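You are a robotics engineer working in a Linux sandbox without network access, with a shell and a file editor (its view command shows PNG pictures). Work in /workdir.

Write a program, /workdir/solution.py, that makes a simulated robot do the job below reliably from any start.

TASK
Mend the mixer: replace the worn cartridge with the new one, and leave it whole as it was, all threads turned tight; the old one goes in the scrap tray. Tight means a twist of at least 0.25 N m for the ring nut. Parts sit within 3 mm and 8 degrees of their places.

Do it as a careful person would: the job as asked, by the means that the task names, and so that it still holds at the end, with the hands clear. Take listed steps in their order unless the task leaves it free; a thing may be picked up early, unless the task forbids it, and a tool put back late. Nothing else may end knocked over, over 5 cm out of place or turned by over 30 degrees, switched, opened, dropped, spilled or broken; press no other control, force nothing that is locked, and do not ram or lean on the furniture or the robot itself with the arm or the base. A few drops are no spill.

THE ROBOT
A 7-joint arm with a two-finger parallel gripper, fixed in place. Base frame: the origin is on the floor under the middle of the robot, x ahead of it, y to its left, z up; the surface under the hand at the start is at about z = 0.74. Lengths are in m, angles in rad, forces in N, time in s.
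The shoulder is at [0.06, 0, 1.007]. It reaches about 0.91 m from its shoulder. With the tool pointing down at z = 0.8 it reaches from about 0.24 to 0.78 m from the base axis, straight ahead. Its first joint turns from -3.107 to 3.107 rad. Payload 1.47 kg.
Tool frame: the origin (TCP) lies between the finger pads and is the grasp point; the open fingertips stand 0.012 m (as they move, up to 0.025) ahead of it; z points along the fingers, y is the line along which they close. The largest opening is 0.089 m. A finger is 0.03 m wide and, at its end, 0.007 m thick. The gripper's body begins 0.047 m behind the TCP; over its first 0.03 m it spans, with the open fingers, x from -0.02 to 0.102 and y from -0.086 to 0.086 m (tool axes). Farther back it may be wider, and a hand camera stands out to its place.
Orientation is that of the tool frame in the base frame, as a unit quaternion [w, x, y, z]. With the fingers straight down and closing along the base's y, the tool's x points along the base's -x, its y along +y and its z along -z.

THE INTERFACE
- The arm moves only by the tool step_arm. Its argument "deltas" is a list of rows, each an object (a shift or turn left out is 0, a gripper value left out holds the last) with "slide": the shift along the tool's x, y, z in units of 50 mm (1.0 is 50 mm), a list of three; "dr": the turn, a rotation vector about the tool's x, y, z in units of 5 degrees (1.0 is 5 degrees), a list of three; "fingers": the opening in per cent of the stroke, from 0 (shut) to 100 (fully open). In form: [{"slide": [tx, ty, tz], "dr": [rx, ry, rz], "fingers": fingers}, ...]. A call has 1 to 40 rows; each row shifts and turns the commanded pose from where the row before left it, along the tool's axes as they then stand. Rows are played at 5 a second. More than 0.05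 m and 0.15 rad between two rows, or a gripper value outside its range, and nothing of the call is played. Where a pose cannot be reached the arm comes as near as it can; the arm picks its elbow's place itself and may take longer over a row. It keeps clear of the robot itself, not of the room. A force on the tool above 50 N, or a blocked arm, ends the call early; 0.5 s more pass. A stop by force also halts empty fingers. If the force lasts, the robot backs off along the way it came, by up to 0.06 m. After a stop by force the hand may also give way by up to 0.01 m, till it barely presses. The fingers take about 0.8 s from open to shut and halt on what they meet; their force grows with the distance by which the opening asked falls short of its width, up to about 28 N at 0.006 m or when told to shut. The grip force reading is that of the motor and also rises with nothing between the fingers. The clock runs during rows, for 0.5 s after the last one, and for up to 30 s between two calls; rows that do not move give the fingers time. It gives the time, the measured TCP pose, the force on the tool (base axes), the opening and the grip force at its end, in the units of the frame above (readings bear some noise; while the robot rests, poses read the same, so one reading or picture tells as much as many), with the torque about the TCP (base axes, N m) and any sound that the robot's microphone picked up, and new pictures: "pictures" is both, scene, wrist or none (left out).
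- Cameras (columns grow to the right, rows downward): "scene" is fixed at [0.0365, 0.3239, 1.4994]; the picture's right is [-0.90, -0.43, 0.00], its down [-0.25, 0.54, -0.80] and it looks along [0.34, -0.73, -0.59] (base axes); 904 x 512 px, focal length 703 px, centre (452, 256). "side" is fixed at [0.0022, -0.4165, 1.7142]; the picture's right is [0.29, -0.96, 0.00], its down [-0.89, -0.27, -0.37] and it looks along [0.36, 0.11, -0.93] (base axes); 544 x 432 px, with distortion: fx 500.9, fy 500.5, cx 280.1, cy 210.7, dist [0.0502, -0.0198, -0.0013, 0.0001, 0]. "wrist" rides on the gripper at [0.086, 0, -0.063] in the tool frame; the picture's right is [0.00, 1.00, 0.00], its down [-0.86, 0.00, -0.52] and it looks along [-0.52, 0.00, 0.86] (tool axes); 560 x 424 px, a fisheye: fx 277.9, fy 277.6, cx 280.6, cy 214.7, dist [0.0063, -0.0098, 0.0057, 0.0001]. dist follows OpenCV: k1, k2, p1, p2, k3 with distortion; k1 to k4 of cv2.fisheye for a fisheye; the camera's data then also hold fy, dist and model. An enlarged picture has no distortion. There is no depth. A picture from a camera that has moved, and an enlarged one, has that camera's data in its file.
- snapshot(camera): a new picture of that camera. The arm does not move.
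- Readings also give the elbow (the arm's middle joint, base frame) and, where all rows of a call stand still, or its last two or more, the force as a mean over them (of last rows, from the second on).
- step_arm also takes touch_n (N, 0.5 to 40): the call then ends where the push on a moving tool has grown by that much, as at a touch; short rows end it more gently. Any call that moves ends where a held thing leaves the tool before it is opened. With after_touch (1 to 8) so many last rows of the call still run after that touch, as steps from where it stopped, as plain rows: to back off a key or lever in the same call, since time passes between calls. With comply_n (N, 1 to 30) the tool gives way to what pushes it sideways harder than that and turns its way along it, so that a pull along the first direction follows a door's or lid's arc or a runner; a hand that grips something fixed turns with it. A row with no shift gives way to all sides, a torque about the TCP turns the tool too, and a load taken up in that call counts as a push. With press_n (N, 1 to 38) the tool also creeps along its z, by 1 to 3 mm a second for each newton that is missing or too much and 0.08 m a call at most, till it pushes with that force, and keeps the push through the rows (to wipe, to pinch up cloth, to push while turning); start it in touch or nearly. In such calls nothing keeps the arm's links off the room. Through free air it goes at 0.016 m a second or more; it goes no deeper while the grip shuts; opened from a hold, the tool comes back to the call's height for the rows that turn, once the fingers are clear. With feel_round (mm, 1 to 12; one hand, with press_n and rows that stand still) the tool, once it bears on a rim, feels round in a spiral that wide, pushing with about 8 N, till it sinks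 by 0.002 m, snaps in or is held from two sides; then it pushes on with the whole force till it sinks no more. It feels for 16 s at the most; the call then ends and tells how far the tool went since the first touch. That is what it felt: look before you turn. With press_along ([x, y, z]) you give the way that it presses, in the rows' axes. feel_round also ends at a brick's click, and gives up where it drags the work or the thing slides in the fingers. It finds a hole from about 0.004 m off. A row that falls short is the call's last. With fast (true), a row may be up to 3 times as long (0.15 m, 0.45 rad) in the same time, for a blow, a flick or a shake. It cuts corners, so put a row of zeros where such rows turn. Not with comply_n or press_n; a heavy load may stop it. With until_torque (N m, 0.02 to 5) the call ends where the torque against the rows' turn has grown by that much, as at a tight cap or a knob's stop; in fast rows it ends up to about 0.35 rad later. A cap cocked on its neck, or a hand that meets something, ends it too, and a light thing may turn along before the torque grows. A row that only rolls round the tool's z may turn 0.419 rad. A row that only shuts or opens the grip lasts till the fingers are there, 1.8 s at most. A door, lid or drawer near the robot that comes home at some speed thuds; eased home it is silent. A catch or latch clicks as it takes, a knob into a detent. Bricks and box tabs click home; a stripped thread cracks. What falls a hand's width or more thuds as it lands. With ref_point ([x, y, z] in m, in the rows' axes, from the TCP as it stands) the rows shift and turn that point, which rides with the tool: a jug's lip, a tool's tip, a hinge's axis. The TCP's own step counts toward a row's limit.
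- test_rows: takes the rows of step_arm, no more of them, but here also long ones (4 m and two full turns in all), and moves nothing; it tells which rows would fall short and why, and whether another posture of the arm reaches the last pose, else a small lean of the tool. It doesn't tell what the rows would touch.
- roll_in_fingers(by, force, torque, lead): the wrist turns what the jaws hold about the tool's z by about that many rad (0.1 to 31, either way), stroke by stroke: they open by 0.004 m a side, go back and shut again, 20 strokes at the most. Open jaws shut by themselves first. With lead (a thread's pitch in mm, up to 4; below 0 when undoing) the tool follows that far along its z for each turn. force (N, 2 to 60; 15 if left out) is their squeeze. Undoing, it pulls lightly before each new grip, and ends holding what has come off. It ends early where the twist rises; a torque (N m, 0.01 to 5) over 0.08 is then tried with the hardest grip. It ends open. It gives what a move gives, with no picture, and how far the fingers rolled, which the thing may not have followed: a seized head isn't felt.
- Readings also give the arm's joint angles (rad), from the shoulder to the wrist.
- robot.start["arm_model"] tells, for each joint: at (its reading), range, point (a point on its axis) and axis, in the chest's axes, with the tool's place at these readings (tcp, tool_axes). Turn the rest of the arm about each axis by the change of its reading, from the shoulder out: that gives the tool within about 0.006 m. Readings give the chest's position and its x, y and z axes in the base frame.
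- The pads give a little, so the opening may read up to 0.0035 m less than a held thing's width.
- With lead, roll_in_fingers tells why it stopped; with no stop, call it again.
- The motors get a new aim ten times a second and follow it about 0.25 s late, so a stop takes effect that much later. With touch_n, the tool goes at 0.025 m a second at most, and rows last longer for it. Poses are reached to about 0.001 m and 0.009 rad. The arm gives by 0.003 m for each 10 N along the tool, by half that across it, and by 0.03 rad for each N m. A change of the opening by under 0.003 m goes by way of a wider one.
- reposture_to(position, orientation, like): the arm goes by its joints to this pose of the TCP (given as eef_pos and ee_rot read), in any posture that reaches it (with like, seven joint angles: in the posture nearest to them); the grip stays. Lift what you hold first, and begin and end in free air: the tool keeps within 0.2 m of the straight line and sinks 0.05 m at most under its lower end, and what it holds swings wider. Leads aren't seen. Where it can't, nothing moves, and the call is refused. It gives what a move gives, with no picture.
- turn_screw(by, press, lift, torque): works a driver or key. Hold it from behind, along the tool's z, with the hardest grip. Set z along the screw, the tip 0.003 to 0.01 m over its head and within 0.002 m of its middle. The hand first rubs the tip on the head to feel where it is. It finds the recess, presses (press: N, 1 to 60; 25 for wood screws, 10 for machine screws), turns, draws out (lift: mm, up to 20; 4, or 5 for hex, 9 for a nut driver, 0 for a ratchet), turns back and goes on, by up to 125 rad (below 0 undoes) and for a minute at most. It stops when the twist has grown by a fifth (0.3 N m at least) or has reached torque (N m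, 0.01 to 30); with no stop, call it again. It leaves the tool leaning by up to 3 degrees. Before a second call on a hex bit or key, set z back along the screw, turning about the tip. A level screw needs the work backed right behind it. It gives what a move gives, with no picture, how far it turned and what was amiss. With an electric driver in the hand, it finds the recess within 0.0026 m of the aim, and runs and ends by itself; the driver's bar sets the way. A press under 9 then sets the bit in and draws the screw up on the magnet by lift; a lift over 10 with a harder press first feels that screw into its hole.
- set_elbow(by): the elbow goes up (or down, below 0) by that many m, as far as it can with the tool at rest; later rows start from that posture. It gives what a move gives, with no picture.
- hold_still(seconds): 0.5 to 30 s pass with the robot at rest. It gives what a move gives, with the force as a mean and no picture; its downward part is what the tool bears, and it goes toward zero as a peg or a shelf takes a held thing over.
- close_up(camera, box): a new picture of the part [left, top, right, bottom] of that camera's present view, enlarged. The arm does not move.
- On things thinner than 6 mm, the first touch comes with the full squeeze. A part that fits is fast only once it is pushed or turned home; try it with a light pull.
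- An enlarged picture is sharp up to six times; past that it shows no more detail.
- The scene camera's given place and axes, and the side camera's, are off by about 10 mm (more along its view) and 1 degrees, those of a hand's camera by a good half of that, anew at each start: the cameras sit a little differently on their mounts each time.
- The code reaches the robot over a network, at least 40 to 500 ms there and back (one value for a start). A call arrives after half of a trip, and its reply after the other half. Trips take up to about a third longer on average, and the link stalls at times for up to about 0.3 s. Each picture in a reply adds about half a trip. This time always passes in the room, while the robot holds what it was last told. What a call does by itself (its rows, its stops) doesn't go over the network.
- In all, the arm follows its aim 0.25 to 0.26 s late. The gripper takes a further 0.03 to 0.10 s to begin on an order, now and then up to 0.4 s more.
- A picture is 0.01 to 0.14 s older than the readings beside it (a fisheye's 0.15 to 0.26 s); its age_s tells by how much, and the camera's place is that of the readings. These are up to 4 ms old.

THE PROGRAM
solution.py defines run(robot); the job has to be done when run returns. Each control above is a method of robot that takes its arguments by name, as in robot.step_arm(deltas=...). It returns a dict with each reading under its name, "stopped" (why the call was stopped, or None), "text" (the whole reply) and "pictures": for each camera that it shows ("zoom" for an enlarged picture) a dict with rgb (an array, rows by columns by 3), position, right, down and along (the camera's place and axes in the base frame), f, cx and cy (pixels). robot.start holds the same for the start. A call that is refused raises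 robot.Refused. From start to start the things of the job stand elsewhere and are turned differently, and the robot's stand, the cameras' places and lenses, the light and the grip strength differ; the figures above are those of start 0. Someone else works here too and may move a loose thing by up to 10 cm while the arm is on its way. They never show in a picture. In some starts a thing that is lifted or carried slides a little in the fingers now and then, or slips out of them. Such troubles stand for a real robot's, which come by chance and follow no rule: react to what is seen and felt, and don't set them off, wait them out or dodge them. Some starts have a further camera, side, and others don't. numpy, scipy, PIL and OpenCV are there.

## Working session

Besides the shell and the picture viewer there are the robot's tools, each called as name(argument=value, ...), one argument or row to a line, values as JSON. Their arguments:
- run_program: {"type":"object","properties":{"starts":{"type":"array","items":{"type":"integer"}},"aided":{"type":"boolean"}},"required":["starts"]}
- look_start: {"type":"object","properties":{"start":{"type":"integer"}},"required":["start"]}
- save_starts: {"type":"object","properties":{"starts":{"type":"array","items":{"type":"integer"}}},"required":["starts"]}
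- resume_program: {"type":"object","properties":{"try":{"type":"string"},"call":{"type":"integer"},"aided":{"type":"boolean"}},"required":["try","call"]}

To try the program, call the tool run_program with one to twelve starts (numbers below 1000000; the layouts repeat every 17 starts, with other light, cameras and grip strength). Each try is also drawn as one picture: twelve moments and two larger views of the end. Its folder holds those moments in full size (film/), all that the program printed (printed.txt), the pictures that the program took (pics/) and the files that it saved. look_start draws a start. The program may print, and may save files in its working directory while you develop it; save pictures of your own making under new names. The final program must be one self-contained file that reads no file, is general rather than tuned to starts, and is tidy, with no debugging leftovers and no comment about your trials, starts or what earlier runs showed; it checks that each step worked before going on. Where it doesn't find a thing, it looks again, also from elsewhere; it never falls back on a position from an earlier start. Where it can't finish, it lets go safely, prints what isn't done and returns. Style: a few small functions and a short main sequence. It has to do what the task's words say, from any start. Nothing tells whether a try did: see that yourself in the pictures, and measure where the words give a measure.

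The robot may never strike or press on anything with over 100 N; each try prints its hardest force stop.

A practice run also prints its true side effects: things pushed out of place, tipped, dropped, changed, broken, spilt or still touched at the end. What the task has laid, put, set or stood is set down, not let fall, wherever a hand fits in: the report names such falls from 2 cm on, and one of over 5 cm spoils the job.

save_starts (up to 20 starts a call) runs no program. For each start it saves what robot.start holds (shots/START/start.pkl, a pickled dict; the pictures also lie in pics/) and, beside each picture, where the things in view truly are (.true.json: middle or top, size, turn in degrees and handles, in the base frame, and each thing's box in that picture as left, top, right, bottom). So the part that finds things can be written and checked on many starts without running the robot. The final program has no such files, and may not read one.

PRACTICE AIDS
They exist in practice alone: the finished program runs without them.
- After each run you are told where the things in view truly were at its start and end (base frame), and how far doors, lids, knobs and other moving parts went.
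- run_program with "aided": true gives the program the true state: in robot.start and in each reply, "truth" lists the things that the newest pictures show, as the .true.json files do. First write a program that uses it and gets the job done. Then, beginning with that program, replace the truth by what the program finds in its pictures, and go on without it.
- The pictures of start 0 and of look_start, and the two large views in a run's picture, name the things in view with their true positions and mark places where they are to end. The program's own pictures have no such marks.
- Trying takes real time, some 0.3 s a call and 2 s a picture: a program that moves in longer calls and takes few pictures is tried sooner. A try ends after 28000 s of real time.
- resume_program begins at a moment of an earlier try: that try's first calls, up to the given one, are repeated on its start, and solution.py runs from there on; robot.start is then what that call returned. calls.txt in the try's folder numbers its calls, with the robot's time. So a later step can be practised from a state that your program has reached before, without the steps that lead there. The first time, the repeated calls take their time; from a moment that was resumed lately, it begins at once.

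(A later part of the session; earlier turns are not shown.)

```bash
cd /workdir && cat src/c_arm.py src/d_bench.py
```

```text
# ---------------------------------------------------------------- the arm and its camera

SHOULDER = np.array([0.06, 0.0, 0.0])
FULL_OPENING = 0.0889
ROLL_LIMIT = 2.7


def down(yaw):
    """The orientation of the tool pointing down."""
    return turn(yaw * UP) @ np.diag([1.0, -1.0, -1.0])


def yaw_of(rot):
    return np.arctan2(rot[1, 0] + rot[0, 1], rot[0, 0] - rot[1, 1])


def bearing(place):
    """The heading of a place from the shoulder."""
    return np.arctan2(place[..., 1], place[..., 0] - SHOULDER[0])


def roll_at(place, yaw):
    """The angle of the last joint with the elbow up and the tool pointing down."""
    return wrap(bearing(place) - yaw)


def tip_length(opening):
    """How far the fingertips stand ahead of the TCP."""
    return np.sqrt(0.055 ** 2 - (opening / 2 - 0.009) ** 2) - 0.030


def row(start, end):
    """The row of step_arm that leads from one pose to another."""
    (pos, rot), (to_pos, to_rot) = start, end
    return {"slide": (rot.T @ (to_pos - pos) / 0.05).tolist(),
            "dr": (Rotation.from_matrix(rot.T @ to_rot).as_rotvec(degrees=True) / 5).tolist()}


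class Arm:
    """Moves in the base frame, with the tool pointing down."""

    def __init__(self, robot):
        self.robot, self.now = robot, robot.start
        self.aim = self.pos, self.rot  # estimate of the pose that the robot was last told
        self.grip = None
        self.snapped = False  # whether the latest snap or pop heard was a snap

    @property
    def pos(self):
        return np.array(self.now["eef_pos"])

    @property
    def rot(self):
        return Rotation.from_quat(np.roll(self.now["ee_rot"], -1)).as_matrix()

    @property
    def yaw(self):
        return yaw_of(self.aim[1])

    def reachable(self, pos):
        """The point itself, or the highest one below it that the tool can reach."""
        level = self.robot.start["chest position"][2] - 0.247
        room = np.sqrt(max(0.644 ** 2 - (apart(pos, SHOULDER) - 0.076) ** 2, 0.05 ** 2))
        return np.array([pos[0], pos[1], min(pos[2], level + room)])

    def play(self, rows, **options):
        """Play rows; tells whether they ran to their end."""
        for first in range(0, len(rows), 40):
            self.now = self.robot.step_arm(deltas=rows[first:first + 40], **options)
            for sound in re.findall("snap|pop", str(self.now.get("heard"))):
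                self.snapped = sound == "snap"
            if self.now["stopped"]:
                break
        pos, rot = self.aim
        trust = 1 if self.now["stopped"] or "press_n" in options or np.linalg.norm(self.pos - pos) > 0.003 else 0.5
        self.aim = (pos + trust * (self.pos - pos),
                    rot @ turn(trust * Rotation.from_matrix(rot.T @ self.rot).as_rotvec()))
        if self.grip and self.now["opening"] < self.grip.part.width - 0.005:
            part, self.grip = self.grip.part, None
            raise Setback(f"the {part.name} slipped out of the fingers")
        return not self.now["stopped"]

    def move(self, pos, yaw=None, step=0.03, **options):
        """Move in a line, rolling the way that keeps the last joint in its range."""
        start, rot = self.aim
        yaw = self.yaw if yaw is None else yaw
        roll = self.now["joint angles"][6]
        roll += wrap(roll_at(start, self.yaw) - roll)
        swing = wrap(bearing(pos) - bearing(start)) + roll - roll_at(pos, yaw)
        lean = Rotation.from_matrix(rot @ down(self.yaw).T).as_rotvec()
        count = int(max(np.linalg.norm(pos - start) / step, (abs(swing) + np.linalg.norm(lean)) / 0.135)) + 1
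        poses = [self.aim] + [(self.reachable(start + t * (pos - start)),
                               turn((1 - t) * lean) @ down(self.yaw + t * swing))
                              for t in np.arange(1, count + 1) / count]
        if max(np.linalg.norm(b[0] - a[0]) for a, b in zip(poses, poses[1:])) > 0.049 and step > 0.002:
            return self.move(pos, yaw, step / 2, **options)
        self.aim = poses[-1]
        return self.play([row(a, b) for a, b in zip(poses, poses[1:])], **options)

    def go(self, pos, yaw=None, step=None):
        """Move through free air, gently when carrying, and make sure of having arrived."""
        yaw = self.yaw if yaw is None else yaw
        step = step or (0.012 if self.grip else 0.03)
        for _ in range(3):
            if not self.move(pos, yaw, step) and "left the tool" not in self.now["stopped"]:
                break
            if np.linalg.norm(self.pos - self.reachable(pos)) < 0.007 and abs(wrap(yaw_of(self.rot) - yaw)) < 0.05:
                return
        raise Setback(f"the hand did not get to {np.round(pos, 3)}")

    def settle(self, pos, yaw=None, within=0.0007):
        """Go to a pose and correct what is left of the error sideways."""
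        yaw = self.yaw if yaw is None else yaw
        for _ in range(20):
            self.go(pos, yaw)
            if apart(self.pos, pos) < within:
                return

    def level(self, z):
        """The point at a height over or under the tool."""
        return np.array([*self.aim[0][:2], z])

    def lower(self, z, force):
        """Go down until the tool bears on something with a force; False if it gets to z instead."""
        for _ in range(TRIES):
            self.move(self.level(z), step=0.002, touch_n=5)
            if self.pos[2] < z + 0.002:
                return False
            self.play([{}] * 6, press_n=force)
            if self.now["force"][2] > force / 2:
                return True
        return False

    def spin(self, angle, rise=0.0, step=0.3, **options):
        """Roll the tool, clockwise as seen from above; tells whether it went all the way."""
        count = int(np.ceil(abs(angle) / step))
        pos, rot = self.aim
        self.aim = pos + rise * UP, rot @ turn(angle * UP)
        return self.play([row((pos, rot), (pos + rise / count * UP, rot @ turn(angle / count * UP)))] * count,
                         **options)

    def rock(self, middle, reaches):
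        """Move to and fro along the tool's y; gives the middle between the places reached."""
        across, ends = heading(self.yaw + np.pi / 2), []
        for count, reach in enumerate(reaches):
            self.move(middle + (-1) ** count * reach * across, step=0.004)
            ends.append((self.pos - middle) @ across)
        self.move(middle)
        return middle + np.mean(ends) * across

    def fingers(self, opening):
        """Shut or open the fingers, which lets go of what they held; gives the opening reached."""
        self.grip = None
        self.play([{"fingers": min(100, 100 * opening / FULL_OPENING)}, {}, {}])
        return self.now["opening"]

    def raise_elbow(self):
        """Bring the elbow back over the arm if it has swung aside, where it would cost reach."""
        if abs(self.now["joint angles"][2]) > 0.5:
            like = [float(bearing(self.pos)), 0.2, 0, 1.6, 0, 1.4, float(roll_at(self.pos, self.yaw))]
            try:
                self.now = self.robot.reposture_to(position=self.now["eef_pos"],
                                                   orientation=self.now["ee_rot"], like=like)
                self.aim = self.pos, self.rot
            except self.robot.Refused:
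                pass


def corrected(camera, rot, error):
    """A hand camera's data with the error of its mount (shift and turn, tool axes) taken out."""
    twist = turn(rot @ error[3:])
    axes = {axis: twist @ camera[axis] for axis in ("right", "down", "along")}
    return dict(camera, position=camera["position"] + rot @ error[:3], **axes)


class Eye:
    """The wrist camera."""

    def __init__(self, arm):
        self.arm, self.white, self.error = arm, None, np.zeros(6)
        self.first = arm.now["pictures"]["wrist"], arm.pos, arm.rot

    def look(self, point=None, radius=None):
        """A new picture: the whole of it, or enlarged round a point."""
        arm = self.arm
        arm.play([{}])
        if point is None:
            camera = arm.robot.snapshot(camera="wrist")["pictures"]["wrist"]
        else:
            camera = arm.robot.close_up(camera="wrist", box=self.box(point, radius))["pictures"]["zoom"]
        return View(corrected(camera, arm.rot, self.error), self.white)

    def box(self, point, radius):
        """The part of the present picture that shows the surroundings of a point."""
        camera, pos, rot = self.first
        point = pos + rot @ self.arm.rot.T @ (point - self.arm.pos)
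        size = np.array(camera["rgb"].shape[1::-1])
        half = int(np.clip(camera["f"] * radius / np.linalg.norm(point - camera["position"]), 45, 160))
        centre = np.clip(project(camera, point).astype(int), half, size - half)
        return [*(centre - half).tolist(), *(centre + half).tolist()]

    def balance(self, view, mixer):
        """Take the colour balance from the mat round the mixer."""
        points = grid(mixer, 0.15, 0.005)
        colours = resample(view.camera, view.rgb, points)[apart(points, mixer) > 0.07]
        self.white = np.nanmedian(colours, 0) / MAT_RGB


# ---------------------------------------------------------------- the parts and the bench

# width: between the fingers; hold: height of the fingertips over the part's foot when gripped;
# seat, rim: height of its foot over the table when fitted, and where it can first meet the mixer;
# top, probe: height at which fingertips of that opening meet the fitted part;
# flats: the turn between two ways of gripping it (0 if it is round).
Part = namedtuple("Part", "name pattern width hold seat rim top probe flats radius height lever")
HANDLE = Part("handle", DOTS, 0.0375, 0.004, 0.120, 0.138, 0.1467, 0, np.pi, 0.019, 0.035, 0.072)
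DOME = Part("dome", DOME_TOP, 0.0545, 0.003, 0.088, 0.106, 0.1167, 0.03, 0, 0.028, 0.029, 0)
NUT = Part("ring nut", NUT_TOP, 0.048, 0.003, 0.089, 0.106, 0.106, 0.03, 0, 0.024, 0.017, 0)
WORN = Part("worn cartridge", WORN_BODY, 0.0238, 0.0425, 0.063, 0.101, 0.138, 0, 0, 0.018, 0.075, 0)
NEW = Part("new cartridge", NEW_BODY, 0.009, 0.059, 0.063, 0.101, 0.138, 0, np.pi / 2, 0.018, 0.075, 0)

TABLE_GUESS = 0.74
TRAVEL_HEIGHT, SURVEY_HEIGHT = 0.22, 0.28  # of the TCP over the table
FINGER_PLAY = 0.018  # how much wider than a part the fingers open
SLIDE_ROOM = 0.016  # how far a part may have slid down in the fingers
LOW, WALL = 0.035, 9.0  # heights taken for unknown things on the mat and beside it
ALL_YAWS = np.arange(16) * np.pi / 8


def footprint(place, yaw, radius, length, top):
    """Points round a disc that is drawn out along a heading, each with the height of its top."""
    points = [place + along * heading(yaw) + radius * heading(angle)
              for along in np.arange(0, length + 0.01, 0.012) for angle in ALL_YAWS]
    return np.array(points) * [1, 1, 0] + top * UP


def hand_boxes(part):
    """Fingers, knuckles and body of the hand at a part: underside, middle along x, half sizes."""
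    half = (part.width + FINGER_PLAY) / 2
    return [(part.hold, 0, (0.016, half + 0.02)),
            (part.hold + 0.03, 0, (0.022, half + 0.04)),
            (part.hold + 0.066, 0.033, (0.077, 0.086))]


def clearance(points, boxes, places, yaw):
    """At each place, the least distance of some boxes from the points that stand as high as they."""
    room = np.full(len(places), 1.0)
    for underside, middle, half in boxes:
        local = (points[points[:, 2] > underside] - places[:, None]) @ turn(yaw * UP)
        room = np.minimum(room, box_distance(local[..., :2] - (middle, 0), half).min(1, initial=1))
    return room


class Bench:
    """What stands where: the mixer, the mat, the tray and the parts on the mat."""

    def __init__(self, mixer, yaw, views):
        self.mixer, self.yaw = mixer, yaw
        self.tray, self.lying, self.failed_yaws = None, {}, []
        cells = grid(mixer, 0.42, 0.005)
        mat = np.max([view.shows("mat", cells) for view in views], 0) > 0.5
        mat = cv2.morphologyEx(cv2.medianBlur(mat.astype(np.uint8), 3), cv2.MORPH_OPEN, np.ones((3, 3)))
        labels = cv2.connectedComponents(mat, connectivity=4)[1]
        near = labels[(apart(cells, mixer) < 0.14) & (mat > 0)]
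        if near.size < 500:
            raise Setback("the mat round the mixer was not seen")
        mat = (labels == np.bincount(near).argmax()) & (apart(cells, mixer) > 0.06)
        outside = np.ones(mat.shape, np.uint8)
        cv2.fillConvexPoly(outside, cv2.convexHull(cv2.findNonZero(mat.astype(np.uint8))), 0)
        self.beyond = cv2.distanceTransform(outside, cv2.DIST_L2, 5) * 0.005
        self.spots = cells[::2, ::2][mat[::2, ::2]]
        cells, mat, beyond = cells[::2, ::2] * [1, 1, 0], mat[::2, ::2], self.beyond[::2, ::2]
        self.obstacles = np.vstack([cells[~mat & (beyond < 0.012)] + LOW * UP,
                                    cells[np.abs(beyond - 0.034) < 0.007] + WALL * UP,
                                    footprint(mixer, yaw, 0.028, 0, WORN.top),
                                    footprint(mixer, yaw, 0.013, 0.1, 0.1)])

    def on_mat(self, places, margin):
        """Whether places lie on the mat, or within a margin of it, and clear of the mixer."""
        index = np.rint((places - self.mixer) / 0.005).astype(int) + len(self.beyond) // 2
        index = np.clip(index, 0, len(self.beyond) - 1)
        return (self.beyond[index[..., 1], index[..., 0]] < margin) & (apart(places, self.mixer) > 0.045)

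    def best_pose(self, part, boxes, places, yaws, costs=0):
        """The place and tool yaw, out of some, that leave most room, and that room."""
        others = [footprint(found.place, found.yaw, other.radius, other.lever, other.height)
                  for other, found in {WORN: self.tray, **self.lying}.items() if found and other is not part]
        points, poses = np.vstack([self.obstacles, *others]), []
        for yaw in yaws:
            room = clearance(points, boxes, places, yaw)
            roll = np.maximum(np.abs(roll_at(places, yaw)), abs(roll_at(self.mixer, yaw)))
            failures = sum(np.cos(yaw - other) > 0.6 for other in self.failed_yaws)
            worth = np.minimum(room, 0.015) + 10 * np.minimum(room, 0) - costs - 0.02 * failures \
                - 0.001 * roll - 10 * (roll > ROLL_LIMIT)
            best = worth.argmax()
            poses.append((worth[best], places[best], yaw, room[best]))
        return max(poses, key=lambda pose: pose[0])[1:]

    def grip_pose(self, part, found):
        """Where to grip a part on the mat."""
        yaws = found.yaw + np.arange(0, 6.2, part.flats) if part.flats else ALL_YAWS
        if part is HANDLE:
            yaws = [yaw for yaw in yaws if abs(roll_at(self.mixer, self.yaw + yaw - found.yaw)) < ROLL_LIMIT]
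        return self.best_pose(part, hand_boxes(part), found.place[None], yaws)[:2]

    def parking_boxes(self, grip):
        part = grip.part
        own = (0, np.cos(grip.yaw) * part.lever / 2, (part.radius + part.lever / 2, part.radius))
        return hand_boxes(part) + [own]

    def parking_pose(self, grip):
        """A free spot for the held part: near the mixer, back from the table's edge, well within reach."""
        across, reach = heading(self.yaw + np.pi / 2), apart(self.spots, SHOULDER)
        depth = self.spots @ across * np.sign(self.mixer @ across)
        costs = 0.02 * apart(self.spots, self.mixer) + 0.2 * np.maximum(depth.min() + 0.11 - depth, 0) \
            + np.abs(reach - np.clip(reach, 0.33, 0.66)) + 10 * (reach > 0.685)
        return self.best_pose(grip.part, self.parking_boxes(grip), self.spots, ALL_YAWS, costs)[:2]

    def still_free(self, view, grip, place, yaw):
        """Whether a picture shows room at a parking spot; if it doesn't, the spot is given up."""
        cells = grid(place, 0.06 + grip.part.lever / 2, 0.005)
        tops = cells * [1, 1, 0] + LOW * UP
        taken = view.shows("blue red" if grip.part is HANDLE else "blue red brass gleam silver", cells) > 0.7
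        taken = cv2.erode(taken.astype(np.uint8), np.ones((2, 2))) > 0
        free = clearance(tops[taken], self.parking_boxes(grip), place[None], yaw)[0] > -0.002
        self.spots = self.spots[free | (apart(self.spots, place) > 0.04)]
        return free

    def tray_pose(self, tray):
        """Where to stand the worn cartridge in the tray."""
        shifts = grid(np.zeros(3), 1, 0.5).reshape(-1, 3) * [0.012, 0.022, 0]
        places = tray.place + shifts @ turn(-tray.yaw * UP)
        costs = 0.05 * apart(places, tray.place) + np.maximum(apart(places, SHOULDER) - 0.69, 0)
        return self.best_pose(WORN, hand_boxes(WORN), places, ALL_YAWS, costs)[:2]


def mixer_guesses(pictures):
    """Places where the cameras show a wooden board on the mat, the best agreed on first."""
    centre = SHOULDER + TABLE_GUESS * UP
    finds = [View(camera).find(BOARD, centre, 0.75, lambda places: apart(places, centre) < 0.75)
             for camera in pictures]
    finds = [found for found in finds if found]
    finds.sort(key=lambda a: -a.score - sum(b.score for b in finds if apart(a.place, b.place) < 0.07))
    return [found.place for found in finds]


def find_mixer(arm, eye):
    """Bring the hand over the mixer and give its rough place."""
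    pictures = list(arm.robot.start["pictures"].values())
    for direction in (0, 0.7, 1.4, -0.7, -1.4, None):
        for guess in mixer_guesses(pictures):
            arm.raise_elbow()
            arm.go(guess - 0.05 * heading(bearing(guess)) + (SURVEY_HEIGHT + 0.03) * UP, bearing(guess))
            view = eye.look()
            board = view.find(BOARD, guess, 0.1)
            if board:
                eye.balance(view, board.place)
                foot = board.place + HANDLE.seat * UP
                handle = eye.look(foot + DOT_HEIGHT * UP, 0.08).find(DOTS, foot, 0.06)
                if handle:
                    return handle.place - HANDLE.seat * UP
                eye.white = None
        if direction is not None:
            arm.go(SHOULDER + 0.36 * heading(direction) + (TABLE_GUESS + 0.38) * UP, direction)
            pictures = [eye.look().camera, arm.robot.snapshot(camera="scene")["pictures"]["scene"]]
    raise Setback("the mixer was not found")


def dots_of(mixer, yaw):
    """The red and the blue dot of the fitted handle."""
    middle = mixer + (HANDLE.seat + DOT_HEIGHT) * UP
    return middle + np.outer([1, -1], 0.004 * heading(yaw + np.pi / 2))


def calibrate(sightings, guess, height_doubt):
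    """The camera's error, and the mixer's place and yaw, that explain sightings of the dots."""
    def misses(x):
        dots, out = dots_of(x[6:9], x[9]), []
        for camera, rot, seen in sightings:
            scale = np.linalg.norm(dots[0] - camera["position"]) / camera["f"]
            out.append((project(corrected(camera, rot, x[:6]), dots) - project(camera, seen)) * scale)
        return np.r_[np.ravel(out) / 0.0002, x[:3] / 0.006, x[3:6] / 0.01, (x[8] - guess[2]) / height_doubt]

    red, blue = sightings[0][2]
    start = [*np.zeros(6), *guess, np.arctan2(*(red - blue)[1::-1]) - np.pi / 2]
    fit = least_squares(misses, start, loss="soft_l1", f_scale=2, x_scale=0.001)
    if np.median(np.abs(fit.fun)) > 2:
        raise Setback("the pictures of the handle do not agree")
    return fit.x[:6], fit.x[6:9], fit.x[9]


def feel_top(arm, mixer, part, force=10, seconds=0):
    """Press the fingertips on the mixer; gives how much higher they stop than on a fitted part."""
    arm.fingers(part.probe)
    expected = mixer + (part.top + tip_length(part.probe)) * UP
    arm.settle(expected + 0.04 * UP)
    touched = arm.lower(expected[2] - 0.016, 10)
    excess = arm.pos[2] - expected[2]
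    if touched and seconds:
        arm.play([{}] * 5 * seconds, press_n=force)
    arm.go(expected + 0.04 * UP, step=0.01)
    return excess if touched else -np.inf


def survey(arm, eye):
    """Find the mixer, calibrate the wrist camera on its handle, and map the mat."""
    eye.error, eye.white = np.zeros(6), None
    guess = find_mixer(arm, eye)
    arm.raise_elbow()
    sightings, wide = [], []
    for roll, height in [(roll, SURVEY_HEIGHT) for roll in (2.3, 0.8, -0.8, -2.3)] \
            + [(roll, TRAVEL_HEIGHT - 0.015) for roll in (-2.0, 0, 2.0)]:
        arm.go(guess + height * UP, bearing(guess) - roll)
        view = eye.look(dots_of(guess, 0)[0], 0.04)
        handle = view.find(DOTS, guess + HANDLE.seat * UP, 0.035)
        if handle:
            sightings.append((view.camera, arm.rot, dots_of(handle.place - HANDLE.seat * UP, handle.yaw)))
        if height == SURVEY_HEIGHT:
            wide.append((eye.look().camera, arm.rot))
    if len(sightings) < 5:
        raise Setback("the handle was not seen from enough sides")
    _, mixer, _ = calibrate(sightings, guess, 0.01)
    excess = feel_top(arm, mixer, HANDLE)
    if np.isinf(excess):
        raise Setback("the handle was not felt")
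    eye.error, mixer, yaw = calibrate(sightings, mixer + excess * UP, 0.0001)
    views = [View(corrected(camera, rot, eye.error), eye.white) for camera, rot in wide]
    bench = Bench(mixer, yaw, views)
    bench.tray = best_find(bench, views, TRAY_RIM)
    bench.lying[NEW] = best_find(bench, views, NEW_BODY)
    return bench


def find_on_mat(bench, view, pattern, near, reach, margin=0.1):
    """A thing on or beside the mat, within reach of a place; None if the picture doesn't show it."""
    found = view.find(pattern, near, reach, lambda places: bench.on_mat(places, margin))
    if found and pattern is NEW_BODY:
        yaw = cartridge_yaw(view, found.place)
        return None if yaw is None else found._replace(yaw=yaw)
    return found


def best_find(bench, views, pattern, margin=0.03):
    """The clearest sight of a thing anywhere on the mat in some pictures, or None."""
    low, high = bench.spots.min(0), bench.spots.max(0)
    reach = (high - low).max() / 2 + margin
    finds = [find_on_mat(bench, view, pattern, (low + high) / 2, reach, margin) for view in views]
    return max(filter(None, finds), key=lambda found: found.score, default=None)
```

```bash
cd /workdir && cat src/e_job.py; cat dev/build.sh dev/harness.py dev/sum.py dev/lib.py
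```

```text
# ---------------------------------------------------------------- the job

Grip = namedtuple("Grip", "part offset yaw")  # the part's foot in tool axes; its yaw less the tool's
PITCH = 0.0015
STROKE = 4.4  # the hand's turn for one grip of the nut
THREAD_LENGTH = 0.0044
TIGHT = 0.25  # N m
SEAT_TOLERANCE = 0.0015


class Job:
    def __init__(self, arm, eye, bench):
        self.arm, self.eye, self.bench = arm, eye, bench
        self.mixer = bench.mixer

    def rise(self):
        self.arm.go(self.arm.level(self.mixer[2] + TRAVEL_HEIGHT))

    def travel(self, place, yaw, height=TRAVEL_HEIGHT):
        """Go over a place. Wide turns are made over the mixer, where the hand has room all round."""
        arm = self.arm
        if arm.pos[2] < self.mixer[2] + TRAVEL_HEIGHT - 0.01:
            self.rise()
        arm.raise_elbow()
        if abs(roll_at(self.mixer, yaw) - roll_at(self.mixer, arm.yaw)) > 0.25:
            if apart(arm.pos, self.mixer) > 0.01:
                arm.go(self.mixer + height * UP)
            arm.go(self.mixer + height * UP, yaw)
        arm.go(place + height * UP, yaw)

    def scan(self, pattern):
        """Seek a thing all over the mat: from over the mixer, then from beside it."""
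        for shift, rolls in ((0, (2.3, 0.8, -0.8, -2.3)), (0.07, (-2.6, -1.55, -0.5, 0.5, 1.55, 2.6))):
            for roll in rolls:
                yaw = bearing(self.mixer) - roll
                self.travel(self.mixer - shift * heading(yaw), yaw, SURVEY_HEIGHT)
                found = best_find(self.bench, [self.eye.look()], pattern, margin=0.03 + shift)
                if found:
                    return found
        return None

    def visit(self, name, pattern, known, choose_pose):
        """Go over a thing on the mat, following it if it has been moved; gives it and the pose."""
        for _ in range(TRIES):
            known = known or self.scan(pattern)
            if not known:
                break
            place, yaw = choose_pose(known)
            self.travel(place, yaw)
            found = find_on_mat(self.bench, self.eye.look(known.place, 0.14), pattern, known.place, 0.11)
            if found and apart(found.place, known.place) < 0.007:
                period = pattern.period or np.pi
                if abs(wrap((found.yaw - known.yaw) * 2 * np.pi / period)) * period / (2 * np.pi) < 0.2:
                    return found, place, yaw
            if not found:
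                self.bench.failed_yaws.append(yaw)
            known = found
        raise Setback(f"the {name} was not found")

    def close_on(self, part):
        if abs(self.arm.fingers(0) - part.width) > 0.0025:
            raise Setback(f"the {part.name} is not between the fingers as it should be")

    def grasp(self, part, foot, part_yaw, yaw):
        """Come down round a part from straight above, and grip it."""
        arm = self.arm
        target = foot + (part.hold + tip_length(part.width)) * UP
        arm.settle(target + 0.022 * UP, yaw)
        for _ in range(2):
            if arm.move(target, yaw, step=0.004, touch_n=7):
                break
        if arm.pos[2] > target[2] + 0.003:
            raise Setback(f"the fingers met something on their way to the {part.name}")
        self.close_on(part)
        return Grip(part, arm.rot.T @ (foot - arm.pos) * [1, 0, 1], wrap(part_yaw - yaw_of(arm.rot)))

    def lift(self, grip):
        self.arm.grip = grip
        self.arm.go(self.arm.level(self.arm.pos[2] + 0.012), step=0.003)
        self.rise()

    def pick_from_mat(self, part):
        arm, bench = self.arm, self.bench
        arm.fingers(part.width + FINGER_PLAY)
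        known, _, yaw = self.visit(part.name, part.pattern, bench.lying.pop(part),
                                   lambda found: bench.grip_pose(part, found))
        bench.lying[part] = known
        bench.failed_yaws.append(yaw)
        arm.go(known.place + (part.hold + tip_length(part.width) + 0.055) * UP)
        view = self.eye.look(known.place + part.height * 0.6 * UP, 0.045)
        found = find_on_mat(bench, view, part.pattern, known.place, 0.015)
        if not found:
            raise Setback(f"the {part.name} is no longer where it was")
        if part.flats:
            yaw += wrap((found.yaw - yaw) * 2 * np.pi / part.flats) * part.flats / (2 * np.pi)
        grip = self.grasp(part, found.place, found.yaw, yaw)
        bench.failed_yaws.clear()
        self.lift(grip)

    def pick_from_mixer(self, part):
        arm, bench = self.arm, self.bench
        yaw = self.mixer_yaw(0)
        self.travel(self.mixer, bearing(self.mixer) - STROKE / 2 if part is NUT else yaw)
        excess = feel_top(arm, self.mixer, part)
        if excess < -SEAT_TOLERANCE:
            bench.lying[part] = None
            raise Setback(f"the {part.name} is not on the mixer")
        arm.fingers(part.width + FINGER_PLAY)
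        grip = self.grasp(part, self.mixer + (part.seat + excess) * UP, bench.yaw, arm.yaw)
        if part is NUT:
            self.unscrew()
        self.lift(grip)

    def mixer_yaw(self, offset):
        """A tool yaw along the spout, forward or back, plus an offset, that the wrist allows."""
        yaw = self.bench.yaw + offset
        return yaw if abs(roll_at(self.mixer, yaw)) < ROLL_LIMIT else yaw + np.pi

    def pick(self, part):
        """Take up a part from where it was last known to be."""
        if part in self.bench.lying:
            self.pick_from_mat(part)
        else:
            self.pick_from_mixer(part)

    def over(self, foot, yaw):
        """The TCP's place that brings the held part's foot to a point."""
        return foot - down(yaw) @ self.arm.grip.offset

    def let_go(self):
        self.arm.fingers(self.arm.grip.part.width + FINGER_PLAY)
        self.arm.go(self.arm.level(self.arm.pos[2] + 0.045), step=0.015)

    def set_down(self, place):
        """Lower the held part until it stands, and let go."""
        arm = self.arm
        target = self.over(place, arm.yaw)
        arm.go(target + (SLIDE_ROOM + 0.004) * UP)
        if not arm.lower(target[2] - 0.008, 4) or arm.pos[2] > target[2] + SLIDE_ROOM:
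            raise Setback(f"the {arm.grip.part.name} did not come to stand")
        self.let_go()

    def park(self):
        """Stand the held part on a free spot of the mat."""
        grip = self.arm.grip
        for _ in range(TRIES):
            place, yaw = self.bench.parking_pose(grip)
            self.travel(place, yaw)
            if self.bench.still_free(self.eye.look(), grip, place, yaw):
                self.bench.lying[grip.part] = Found(1, place, yaw + grip.yaw if grip.part.flats else 0)
                return self.set_down(place)
        raise Setback(f"no spot was free for the {grip.part.name}")

    def remove(self, part):
        """Take a part off the mixer and park it."""
        if not self.arm.grip:
            self.pick(part)
        self.park()

    def scrap(self):
        """Take the worn cartridge out and stand it in the tray."""
        bench = self.bench
        if not self.arm.grip:
            self.pick(WORN)
        bench.tray, place, _ = self.visit("scrap tray", TRAY_RIM, bench.tray, bench.tray_pose)
        bench.lying[WORN] = Found(1, place, 0)
        bench.failed_yaws.clear()
        self.set_down(place + 0.004 * UP)
        self.rise()
        if not self.eye.look(place + 0.03 * UP, 0.07).find(WORN_BODY, place + 0.004 * UP, 0.012):
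            raise Setback("the worn cartridge does not show in the tray")

    def insert(self):
        """Bring the held part onto its place on the mixer, feeling for the way in, and let go."""
        arm, grip = self.arm, self.arm.grip
        part, yaw = grip.part, self.mixer_yaw(-grip.yaw if grip.part.flats else 0)
        self.travel(self.mixer, yaw)
        self.bench.lying.pop(part, None)
        home = self.over(self.mixer + (part.seat + THREAD_LENGTH * (part is NUT)) * UP, yaw)
        above = self.over(self.mixer + (part.rim + SLIDE_ROOM) * UP, yaw)
        slack = SLIDE_ROOM if part is NEW else 0.002  # a cartridge that deep is in the bore
        arm.snapped = False
        for _ in range(3):
            arm.settle(above, yaw)
            arm.lower(home[2] - 0.005, 6)
            for _ in range(2):
                if not arm.snapped and arm.pos[2] > home[2] + slack:
                    arm.play([{}] * 4, press_n=10, feel_round=5)
            if arm.snapped or arm.pos[2] < home[2] + max(slack, 0.011):
                return self.let_go()
            arm.go(arm.level(above[2]), step=0.01)
        raise Setback(f"the {part.name} does not go onto the mixer")

    def install(self, part):
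        """Fit a part, push it home with the fingertips, and make sure that it is seated."""
        arm = self.arm
        if arm.grip or (part not in self.bench.lying and self.stands_on_mixer(part)):
            self.remove(part)
        self.pick_from_mat(part)
        self.insert()
        if part is NUT:
            self.screw_on()
        for force, seconds in ((10, 0), (10, 30), (25, 60)):
            if abs(feel_top(arm, self.mixer, part, force, seconds)) > SEAT_TOLERANCE:
                raise Setback(f"the {part.name} is not seated")
            if arm.snapped or part not in (DOME, HANDLE):
                return
        if part is DOME:
            raise Setback("the dome has not snapped on")

    def stands_on_mixer(self, part):
        self.travel(self.mixer, self.mixer_yaw(0))
        if feel_top(self.arm, self.mixer, part) < -SEAT_TOLERANCE:
            self.bench.lying[part] = None
        return part not in self.bench.lying

    def regrip_nut(self, z, roll):
        """Open, wind the hand back to a roll of the last joint, and grip the nut again."""
        arm = self.arm
        arm.fingers(NUT.width + FINGER_PLAY)
        arm.spin(roll - roll_at(self.mixer, arm.yaw), step=0.4)
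        arm.settle(np.array([*self.mixer[:2], z]))
        self.close_on(NUT)

    def unscrew(self):
        """Turn the gripped nut back, stroke by stroke, until it follows a light pull."""
        arm, z = self.arm, self.arm.pos[2]
        rise, grips = PITCH * STROKE / (2 * np.pi), []
        for stroke in range(1, 13):
            before = arm.pos, arm.rot
            arm.spin(-STROKE, rise)
            after = arm.pos, arm.rot
            arm.move(arm.level(arm.pos[2] + 0.007), step=0.001, touch_n=5)
            if arm.pos[2] > after[0][2] + 0.004:
                return self.refine_axis(grips)
            grips += [before, after]
            self.regrip_nut(z + min(stroke * rise, THREAD_LENGTH), STROKE / 2)
        raise Setback("the ring nut does not come off")

    def refine_axis(self, grips):
        """Correct the mixer's place: the threaded nut drew each grip to its middle, along the tool's y."""
        if len(grips) >= 4:
            offsets = [rot[:2, 1] @ (pos - self.mixer)[:2] for pos, rot in grips]
            self.mixer[:2] += np.linalg.lstsq([rot[:2, 1] for _, rot in grips], offsets, rcond=None)[0]

    def centre_cartridge(self):
        """Rock the stem between loose fingers, ever less, which leaves the cartridge in the middle
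        of its bore. The handle does not hold on a stem that stands off the middle."""
        arm = self.arm
        stem = self.mixer + (NEW.seat + NEW.hold + 0.002 + tip_length(NEW.width)) * UP
        arm.fingers(NUT.width + FINGER_PLAY)
        arm.go(stem, step=0.01)
        for offset in (0, np.pi / 2):
            arm.settle(stem, self.mixer_yaw(offset))
            arm.fingers(NEW.width + 0.003)
            middle = arm.rock(stem, [0.004] * 8)
            arm.rock(middle, np.linspace(0.0035, 0.0021, 14))
            arm.fingers(NEW.width + FINGER_PLAY)

    def screw_on(self):
        """Run the nut down its thread and tighten it."""
        arm = self.arm
        seated = self.mixer[2] + NUT.seat + NUT.hold + tip_length(NUT.width)
        z = seated + THREAD_LENGTH
        for stroke in range(12):
            if stroke == 2:
                self.centre_cartridge()
            self.regrip_nut(z, -STROKE / 2)
            ran_freely = arm.spin(STROKE, step=0.2, press_n=4, until_torque=TIGHT)
            z = max(arm.pos[2], seated)
            if not ran_freely and self.tighten(seated):
                arm.fingers(NUT.width + FINGER_PLAY)
                return arm.go(arm.level(seated + 0.045), step=0.015)
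        raise Setback("the ring nut does not get tight")

    def tighten(self, z):
        """Turn on in small steps until the fingers slip; tells whether the twist was high enough."""
        self.regrip_nut(z, -0.7)
        twists = []
        for _ in range(28):
            self.arm.spin(0.05)
            twists.append(self.arm.now["torque"][2])
        return np.convolve(twists, np.ones(4) / 4, "valid").max() > 1.25 * TIGHT

    def recover(self):
        """After a setback: free the fingers unless they hold a part, and get clear."""
        arm = self.arm
        if not arm.grip:
            arm.fingers(arm.now["opening"] + FINGER_PLAY)
        arm.move(arm.level(max(arm.pos[2], self.mixer[2] + TRAVEL_HEIGHT)), step=0.012)

    def attempt(self, step, *args):
        """Do a step, beginning it anew after setbacks; tells whether it is done."""
        for _ in range(TRIES):
            try:
                step(*args)
                return True
            except (Setback, self.arm.robot.Refused) as setback:
                print("Setback:", setback)
                self.recover()
        return False

    def work(self, steps):
        """Do steps in their order; gives the names of those that are left undone."""
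        while steps and self.attempt(*steps[0][1:]):
            steps = steps[1:]
        self.attempt(self.stand_clear)
        return [step[0] for step in steps]

    def stand_clear(self):
        if self.arm.grip:
            self.park()
        self.travel(self.mixer, self.arm.yaw, SURVEY_HEIGHT)


def run(robot):
    arm = Arm(robot)
    eye = Eye(arm)
    for _ in range(3):
        try:
            job = Job(arm, eye, survey(arm, eye))
            break
        except (Setback, robot.Refused) as setback:
            print("Setback:", setback)
            arm.move(arm.level(max(arm.pos[2], TABLE_GUESS + SURVEY_HEIGHT)))
    else:
        print("Not done: the mixer could not be measured, so nothing was touched.")
        return
    strip = [("take off the handle", job.remove, HANDLE),
             ("take off the dome", job.remove, DOME),
             ("unscrew the ring nut", job.remove, NUT)]
    swap = [("put the worn cartridge in the scrap tray", job.scrap),
            ("put in the new cartridge", job.install, NEW)]
    refit = [("screw the ring nut tight", job.install, NUT),
             ("put on the dome", job.install, DOME),
             ("put on the handle", job.install, HANDLE)]
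    undone = job.work(strip + swap + refit)
    for _ in range(2):
        if not undone and not arm.snapped:
            print("The handle does not hold, so the cartridge is centred anew.")
            undone = job.work(strip + refit)
    if not undone and not arm.snapped:
        undone = ["make the handle hold"]
    print("Not done: " + "; ".join(undone) if undone else "The mixer is mended.")
#!/bin/bash
cd /workdir; cat src/[a-e]_*.py > clean.py
if [ "$1" = final ]; then cp clean.py solution.py; else cat clean.py dev/harness.py $1 > solution.py; fi
python3 -c "import runpy;runpy.run_path('clean.py')" && python3 -m pyflakes clean.py 2>/dev/null; wc -l clean.py


# ======== development harness (not part of the program) ========
import builtins as _b, json as _json, inspect as _ins
_log = open('log.txt', 'w'); _truth = {}; _n = [0]
np.set_printoptions(precision=4, suppress=True, linewidth=200)
def _p(*a): _b.print(*a, file=_log, flush=True)
def print(*a): _b.print(*a); _p('PRINT', *a)
def _who():
    return '>'.join(f.function for f in _ins.stack(0)[::-1] if f.function in ('survey','find_mixer','feel_top','scan','visit','grasp','lift','set_down','park','scrap','insert','unscrew','screw_on','centre_cartridge','tighten','recover','travel','let_go','pick_from_mat','pick_from_mixer'))
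class _Spy:
    def __init__(s, robot):
        s._r = robot; s.start = robot.start; s.Refused = robot.Refused; s._note(robot.start)
    def _note(s, r):
        for t in r.get('truth') or []: _truth[t['name']] = dict(t, n=_n[0])
    def __getattr__(s, name):
        def call(**k):
            r = getattr(s._r, name)(**k); _n[0] += 1; s._note(r)
            if name in ('snapshot', 'close_up'):
                _p('PIC', _json.dumps({'tag': _who(), 'n': _n[0], 'truth': {n: t for n, t in _truth.items() if any(w in n for w in ('cartridge','dome','mixer','nut','scrap','leaflet'))}}))
            else:
                R = Rotation.from_quat(np.roll(r['ee_rot'], -1)).as_matrix()
                _p('  #%d' % _n[0], name[:4], _who(), *[a for a in k if a not in ('deltas','position','orientation','like')], 't%.0f' % r['t'], r['eef_pos'], 'y%.1f' % np.degrees(yaw_of(R)), 'F', r['force'], 'T', r['torque'][2], 'o', r['opening'], 'j', r['joint angles'][2], r['joint angles'][6], r.get('heard', ''), (r['stopped'] or '')[:70])
            return r
        return call
_NAMES = {id(DOTS): 'mixer handle', id(DOME_TOP): 'dome cover', id(NUT_TOP): 'ring nut', id(NEW_BODY): 'new cartridge', id(WORN_BODY): 'worn cartridge', id(TRAY_RIM): 'scrap', id(BOARD): 'board'}
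def _where(name):
    t = _truth[name]; yaw = np.radians(t['yaw']); p = np.array(t.get('centre') or t['top'])
    return (p - 0.036 * heading(yaw) if name == 'mixer handle' else p), yaw, t.get('tilt')
_find = View.find
def _spy_find(self, pattern, near, reach, *a):
    f = _find(self, pattern, near, reach, *a); name = _NAMES.get(id(pattern), '?'); e = ''
    if f and name in _truth:
        p, y, tilt = _where(name); yy = cartridge_yaw(self, f.place) if name == 'new cartridge' else f.yaw if pattern.period else None
        e = 'err %.1f' % (apart(p, f.place) * 1000) + ('' if yy is None else ' yaw %.1f' % np.degrees(wrap(2 * (yy - y)) / 2))
    _p('FIND', _n[0], name, 'reach %.3f' % reach, 'none' if not f else '%.2f %s' % (f.score, f.place), e)
    return f
View.find = _spy_find
_cal = calibrate
def calibrate(*a):
    o = _cal(*a); _p('CAL', len(a[0]), o[0] * 1000, o[1], '%.1f' % np.degrees(o[2])); return o
_feel = feel_top
def feel_top(arm, m, part, *a):
    o = _feel(arm, m, part, *a); _p('FEEL', part.name, '%.1f' % (o * 1000), arm.snapped); return o
_best = Bench.best_pose
def _spy_best(self, part, boxes, places, yaws, costs=0):
    o = _best(self, part, boxes, places, yaws, costs)
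    _p('POSE', part.name, len(places), np.round((o[0] - self.mixer) @ turn(self.yaw * UP), 3)[:2], 'yaw %.0f room %.3f' % (np.degrees(wrap(o[1] - self.yaw)), o[2]))
    if len(places) > 100 and part is HANDLE:
        im = np.zeros((420, 420, 3), np.uint8)
        for pts, col in ((self.spots, (80, 80, 0)), (self.obstacles[self.obstacles[:, 2] < 0.05], (0, 255, 255)), (self.obstacles[self.obstacles[:, 2] > 0.05], (0, 0, 255)), (o[0][None], (255, 255, 255))):
            for q in (pts - self.mixer) @ turn(self.yaw * UP): cv2.circle(im, (int(210 + q[0] * 500), int(210 - q[1] * 500)), 2, col, -1)
        cv2.imwrite('map.png', im)
    return o
Bench.best_pose = _spy_best
_survey = survey
def survey(arm, eye):
    b = _survey(arm, eye); import pickle; pickle.dump({k: ({p.name: f and tuple(f) for p, f in v.items()} if k == 'lying' else v and tuple(v) if k == 'tray' else v) for k, v in vars(b).items()}, open('bench.pkl', 'wb')); _p('EYE', _json.dumps([eye.error.tolist(), eye.white.tolist(), b.mixer.tolist(), b.yaw])); return b
_run = run
def run(robot):
    _run(_Spy(robot))
import json,glob,re,sys
for r in sorted(glob.glob(f'/workdir/runs/{sys.argv[1]}_*')):
    L=open(r+'/log.txt').read().split('\n')
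    i=[k for k,l in enumerate(L) if l.startswith('FEEL dome')]
    snd=''.join(w[0] for l in L[i[-1] if i else 0:] for w in re.findall(r'\b(snap|pop)\b',l) if l.startswith('  #'))
    print(r.split('_')[-1],snd,*[l for l in L if l.startswith('RESID')],'| feel',*[l.split()[-2] for l in L if l.startswith('FEEL')][1:],'| rounds',sum('feel_round' in l for l in L),'| room',min([1]+[float(l.split()[-1]) for l in L if l.startswith('POSE')]),'| park',*[re.search(r'\[.*\]',l).group().replace(' ','') for l in L if re.match(r'POSE [a-z ]* \d{3} ',l)])
import json, glob, os, sys
exec(open('/workdir/clean.py').read())
from PIL import Image
np.set_printoptions(precision=4, suppress=True, linewidth=200)
def eye_of(run):
    e = json.loads([l for l in open(f'/workdir/runs/{run}/log.txt') if l.startswith('EYE')][-1][4:])
    return np.array(e[0]), np.array(e[1]), np.array(e[2]), e[3]
_TOOL = np.array([[0, 1, 0], [-0.857, 0, -0.515], [-0.515, 0, 0.857]])
def load(path, base):
    c = json.load(open(path[:-4] + '.json')); c = {k: np.array(v) if isinstance(v, list) else v for k, v in c.items()}
    c['rgb'] = np.array(Image.open(path).convert('RGB'))
    err, white, M, Y = eye_of(base)
    r = c['right']; yaw = np.arctan2(r[1], r[0]) + np.pi / 2
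    if 'zoom' in path:
        ws = sorted(glob.glob(os.path.dirname(path) + '/*wrist.json'))
    return View(corrected(c, down(yaw), err), white)
def plan(view, centre, yaw, h, half=0.07, cell=0.0004):
    pts = grid(np.zeros(3), half, cell) @ turn(-yaw * UP) + centre + h * UP
    im = np.nan_to_num(resample(view.camera, view.rgb, pts))[::-1].astype(np.uint8).copy()
    n = len(im) // 2
    for k in range(-7, 8):
        for j in range(-7, 8): cv2.circle(im, (int(n + k * 0.01 / cell), int(n + j * 0.01 / cell)), 2 if k == j == 0 else 1, (0, 255, 0), -1)
    return im
```

```bash
cd /workdir && ls runs | tail -45 | tr '\n' ' '; echo; cat dev/x_tip.py dev/x_look.py; for r in runs/023_start204 runs/036_start241 runs/038_start219 runs/024_start219; do echo $r; ls $r/pics | tr '\n' ' ' | cut -c1-900; echo; done
```

```text
023_start217 023_start218 023_start219 023_start220 023_start222 024_start212 024_start217 024_start219 024_start223 024_start224 024_start225 024_start226 024_start227 024_start228 024_start230 024_start231 024_start234 025_start227 026_start227 027_start217 028_start204 029_start217 030_start219 031_start227 032_start227 033_start212 033_start237 033_start238 033_start239 033_start240 033_start241 033_start242 033_start243 033_start244 033_start245 033_start247 033_start248 034_start242 035_start242 036_start241 037_start242 038_start219 039_start204 040_start242 041_start219 

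CASE = 'over'
def _run(robot):
    robot.start['pictures'] = robot.snapshot(camera='wrist')['pictures']
    arm = Arm(robot); eye = Eye(arm)
    def state():
        robot.snapshot(camera='wrist'); t = _truth['mixer handle']; print(t['centre'], t['yaw'], t['tilt']); return np.array(t['centre']), np.radians(t['yaw']), t['tilt']
    c, y, tilt = state()
    hub = c - 0.036 * heading(y); hub[2] = 0.74
    if CASE == 'side':
        d = heading(y + np.pi / 2); edge = hub + 0.0175 * d; top = 0.0375
    else:
        d = heading(y + np.pi / 2) * SIGN; edge = hub + 0.019 * d; top = 0.029
    yaw = np.arctan2(d[1], d[0]) + np.pi / 2
    if abs(roll_at(hub, yaw)) > 1.6: yaw += np.pi
    arm.fingers(0)
    p = edge + 0.001 * d + (top + tip_length(0)) * UP
    arm.go(p + 0.12 * UP, yaw); arm.settle(p + 0.01 * UP); print(arm.lower(p[2] - 0.005, 3), arm.pos - p)
    for k in range(6):
        arm.move(arm.aim[0] + 0.006 * d, step=0.0015, press_n=3); print(np.round([(arm.pos - p) @ d, arm.pos[2] - p[2]], 4), arm.now['force'], arm.now.get('heard'))
        state()
    arm.go(arm.level(0.95)); state()
SIGN = 1

def _run(robot):
    robot.start['pictures'] = robot.snapshot(camera='wrist')['pictures']
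    arm = Arm(robot); eye = Eye(arm)
    arm.fingers(0.06); arm.go(arm.level(1.02)); robot.snapshot(camera='scene'); robot.snapshot(camera='wrist')
    for d in (1.5, -1.5):
        if _truth.get('mixer handle', {}).get('tilt', 0) < 30: arm.go(arm.pos, bearing(arm.pos) + d); robot.snapshot(camera='wrist')
    t = _truth['mixer handle']; print(t); p = np.array(t['centre'])
    for k, yaw in enumerate((bearing(p), bearing(p) + 1.57)):
        arm.go(np.array([p[0], p[1], 0.96]) - 0.04 * heading(yaw), yaw)
        cv2.imwrite('h%d.png' % k, eye.look(p, 0.075).camera['rgb'][..., ::-1])
runs/023_start204
000_scene.json 000_scene.png 000_side.json 000_side.png 000_wrist.json 000_wrist.png 004_wrist.json 004_wrist.png 006_zoom.json 006_zoom.png 010_zoom.json 010_zoom.png 012_wrist.json 012_wrist.png 016_zoom.json 016_zoom.png 018_wrist.json 018_wrist.png 022_zoom.json 022_zoom.png 024_wrist.json 024_wrist.png 028_zoom.json 028_zoom.png 030_wrist.json 030_wrist.png 033_zoom.json 033_zoom.png 037_zoom.json 037_zoom.png 041_zoom.json 041_zoom.png 077_wrist.json 077_wrist.png 086_zoom.json 086_zoom.png 092_wrist.json 092_wrist.png 097_wrist.json 097_wrist.png 101_wrist.json 101_wrist.png 106_wrist.json 106_wrist.png 110_wrist.json 110_wrist.png 116_wrist.json 116_wrist.png 122_wrist.json 122_wrist.png 128_wrist.json 128_wrist.png 133_wrist.json 133_wrist.png 139_wrist.json 139_wrist.png 166_wrist.json 166_wrist.png 171_wrist.json 171_wrist.png 175_wrist.json 175_wrist.png 180_wrist.json 180_wr

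runs/036_start241
073_wrist.json 073_wrist.png 080_scene.json 080_scene.png 081_wrist.json 081_wrist.png 084_zoom.json 084_zoom.png 088_zoom.json 088_zoom.png 

runs/038_start219
074_wrist.json 074_wrist.png 077_scene.json 077_scene.png 078_wrist.json 078_wrist.png 081_zoom.json 081_zoom.png 085_zoom.json 085_zoom.png 

runs/024_start219
000_scene.json 000_scene.png 000_side.json 000_side.png 000_wrist.json 000_wrist.png 004_wrist.json 004_wrist.png 006_zoom.json 006_zoom.png 010_zoom.json 010_zoom.png 012_wrist.json 012_wrist.png 016_zoom.json 016_zoom.png 018_wrist.json 018_wrist.png 022_zoom.json 022_zoom.png 024_wrist.json 024_wrist.png 028_zoom.json 028_zoom.png 030_wrist.json 030_wrist.png 033_zoom.json 033_zoom.png 037_zoom.json 037_zoom.png 041_zoom.json 041_zoom.png 091_wrist.json 091_wrist.png 096_wrist.json 096_wrist.png 101_wrist.json 101_wrist.png 105_wrist.json 105_wrist.png 110_wrist.json 110_wrist.png 116_wrist.json 116_wrist.png 121_wrist.json 121_wrist.png 127_wrist.json 127_wrist.png 133_wrist.json 133_wrist.png 139_wrist.json 139_wrist.png 159_wrist.json 159_wrist.png 164_wrist.json 164_wrist.png 168_wrist.json 168_wrist.png 173_wrist.json 173_wrist.png 177_wrist.json 177_wrist.png 183_wrist.json 183_
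```

```bash
cd /workdir && python3 dev/mont.py 3 400 runs/036_start241/pics/081_wrist.png runs/036_start241/pics/08[48]_zoom.png runs/038_start219/pics/078_wrist.png runs/038_start219/pics/08[15]_zoom.png; cat dev/mont.py; ls shots | tr '\n' ' '
```

```text
import sys, cv2, numpy as np
def mont(files,out='/workdir/m.png',n=3,h=None):
    ims=[cv2.imread(f) if isinstance(f,str) else f for f in files]
    H=h or max(i.shape[0] for i in ims)
    ims=[cv2.resize(i,(int(i.shape[1]*H/i.shape[0]),H),interpolation=cv2.INTER_CUBIC if H>i.shape[0] else cv2.INTER_AREA) for i in ims]
    for f,i in zip(files,ims):
        if isinstance(f,str): cv2.putText(i,f.split('/')[-1][:-4],(5,18),0,0.6,(0,0,255),2)
    rows=[np.hstack(ims[i:i+n]) for i in range(0,len(ims),n)]
    W=max(r.shape[1] for r in rows)
    cv2.imwrite(out,np.vstack([np.pad(r,((0,0),(0,W-r.shape[1]),(0,0))) for r in rows]))
if __name__=='__main__':
    mont(sys.argv[3:],n=int(sys.argv[1]),h=int(sys.argv[2]))
0 1 10 11 12 13 14 15 16 2 3 4 5 6 7 8 9 
```

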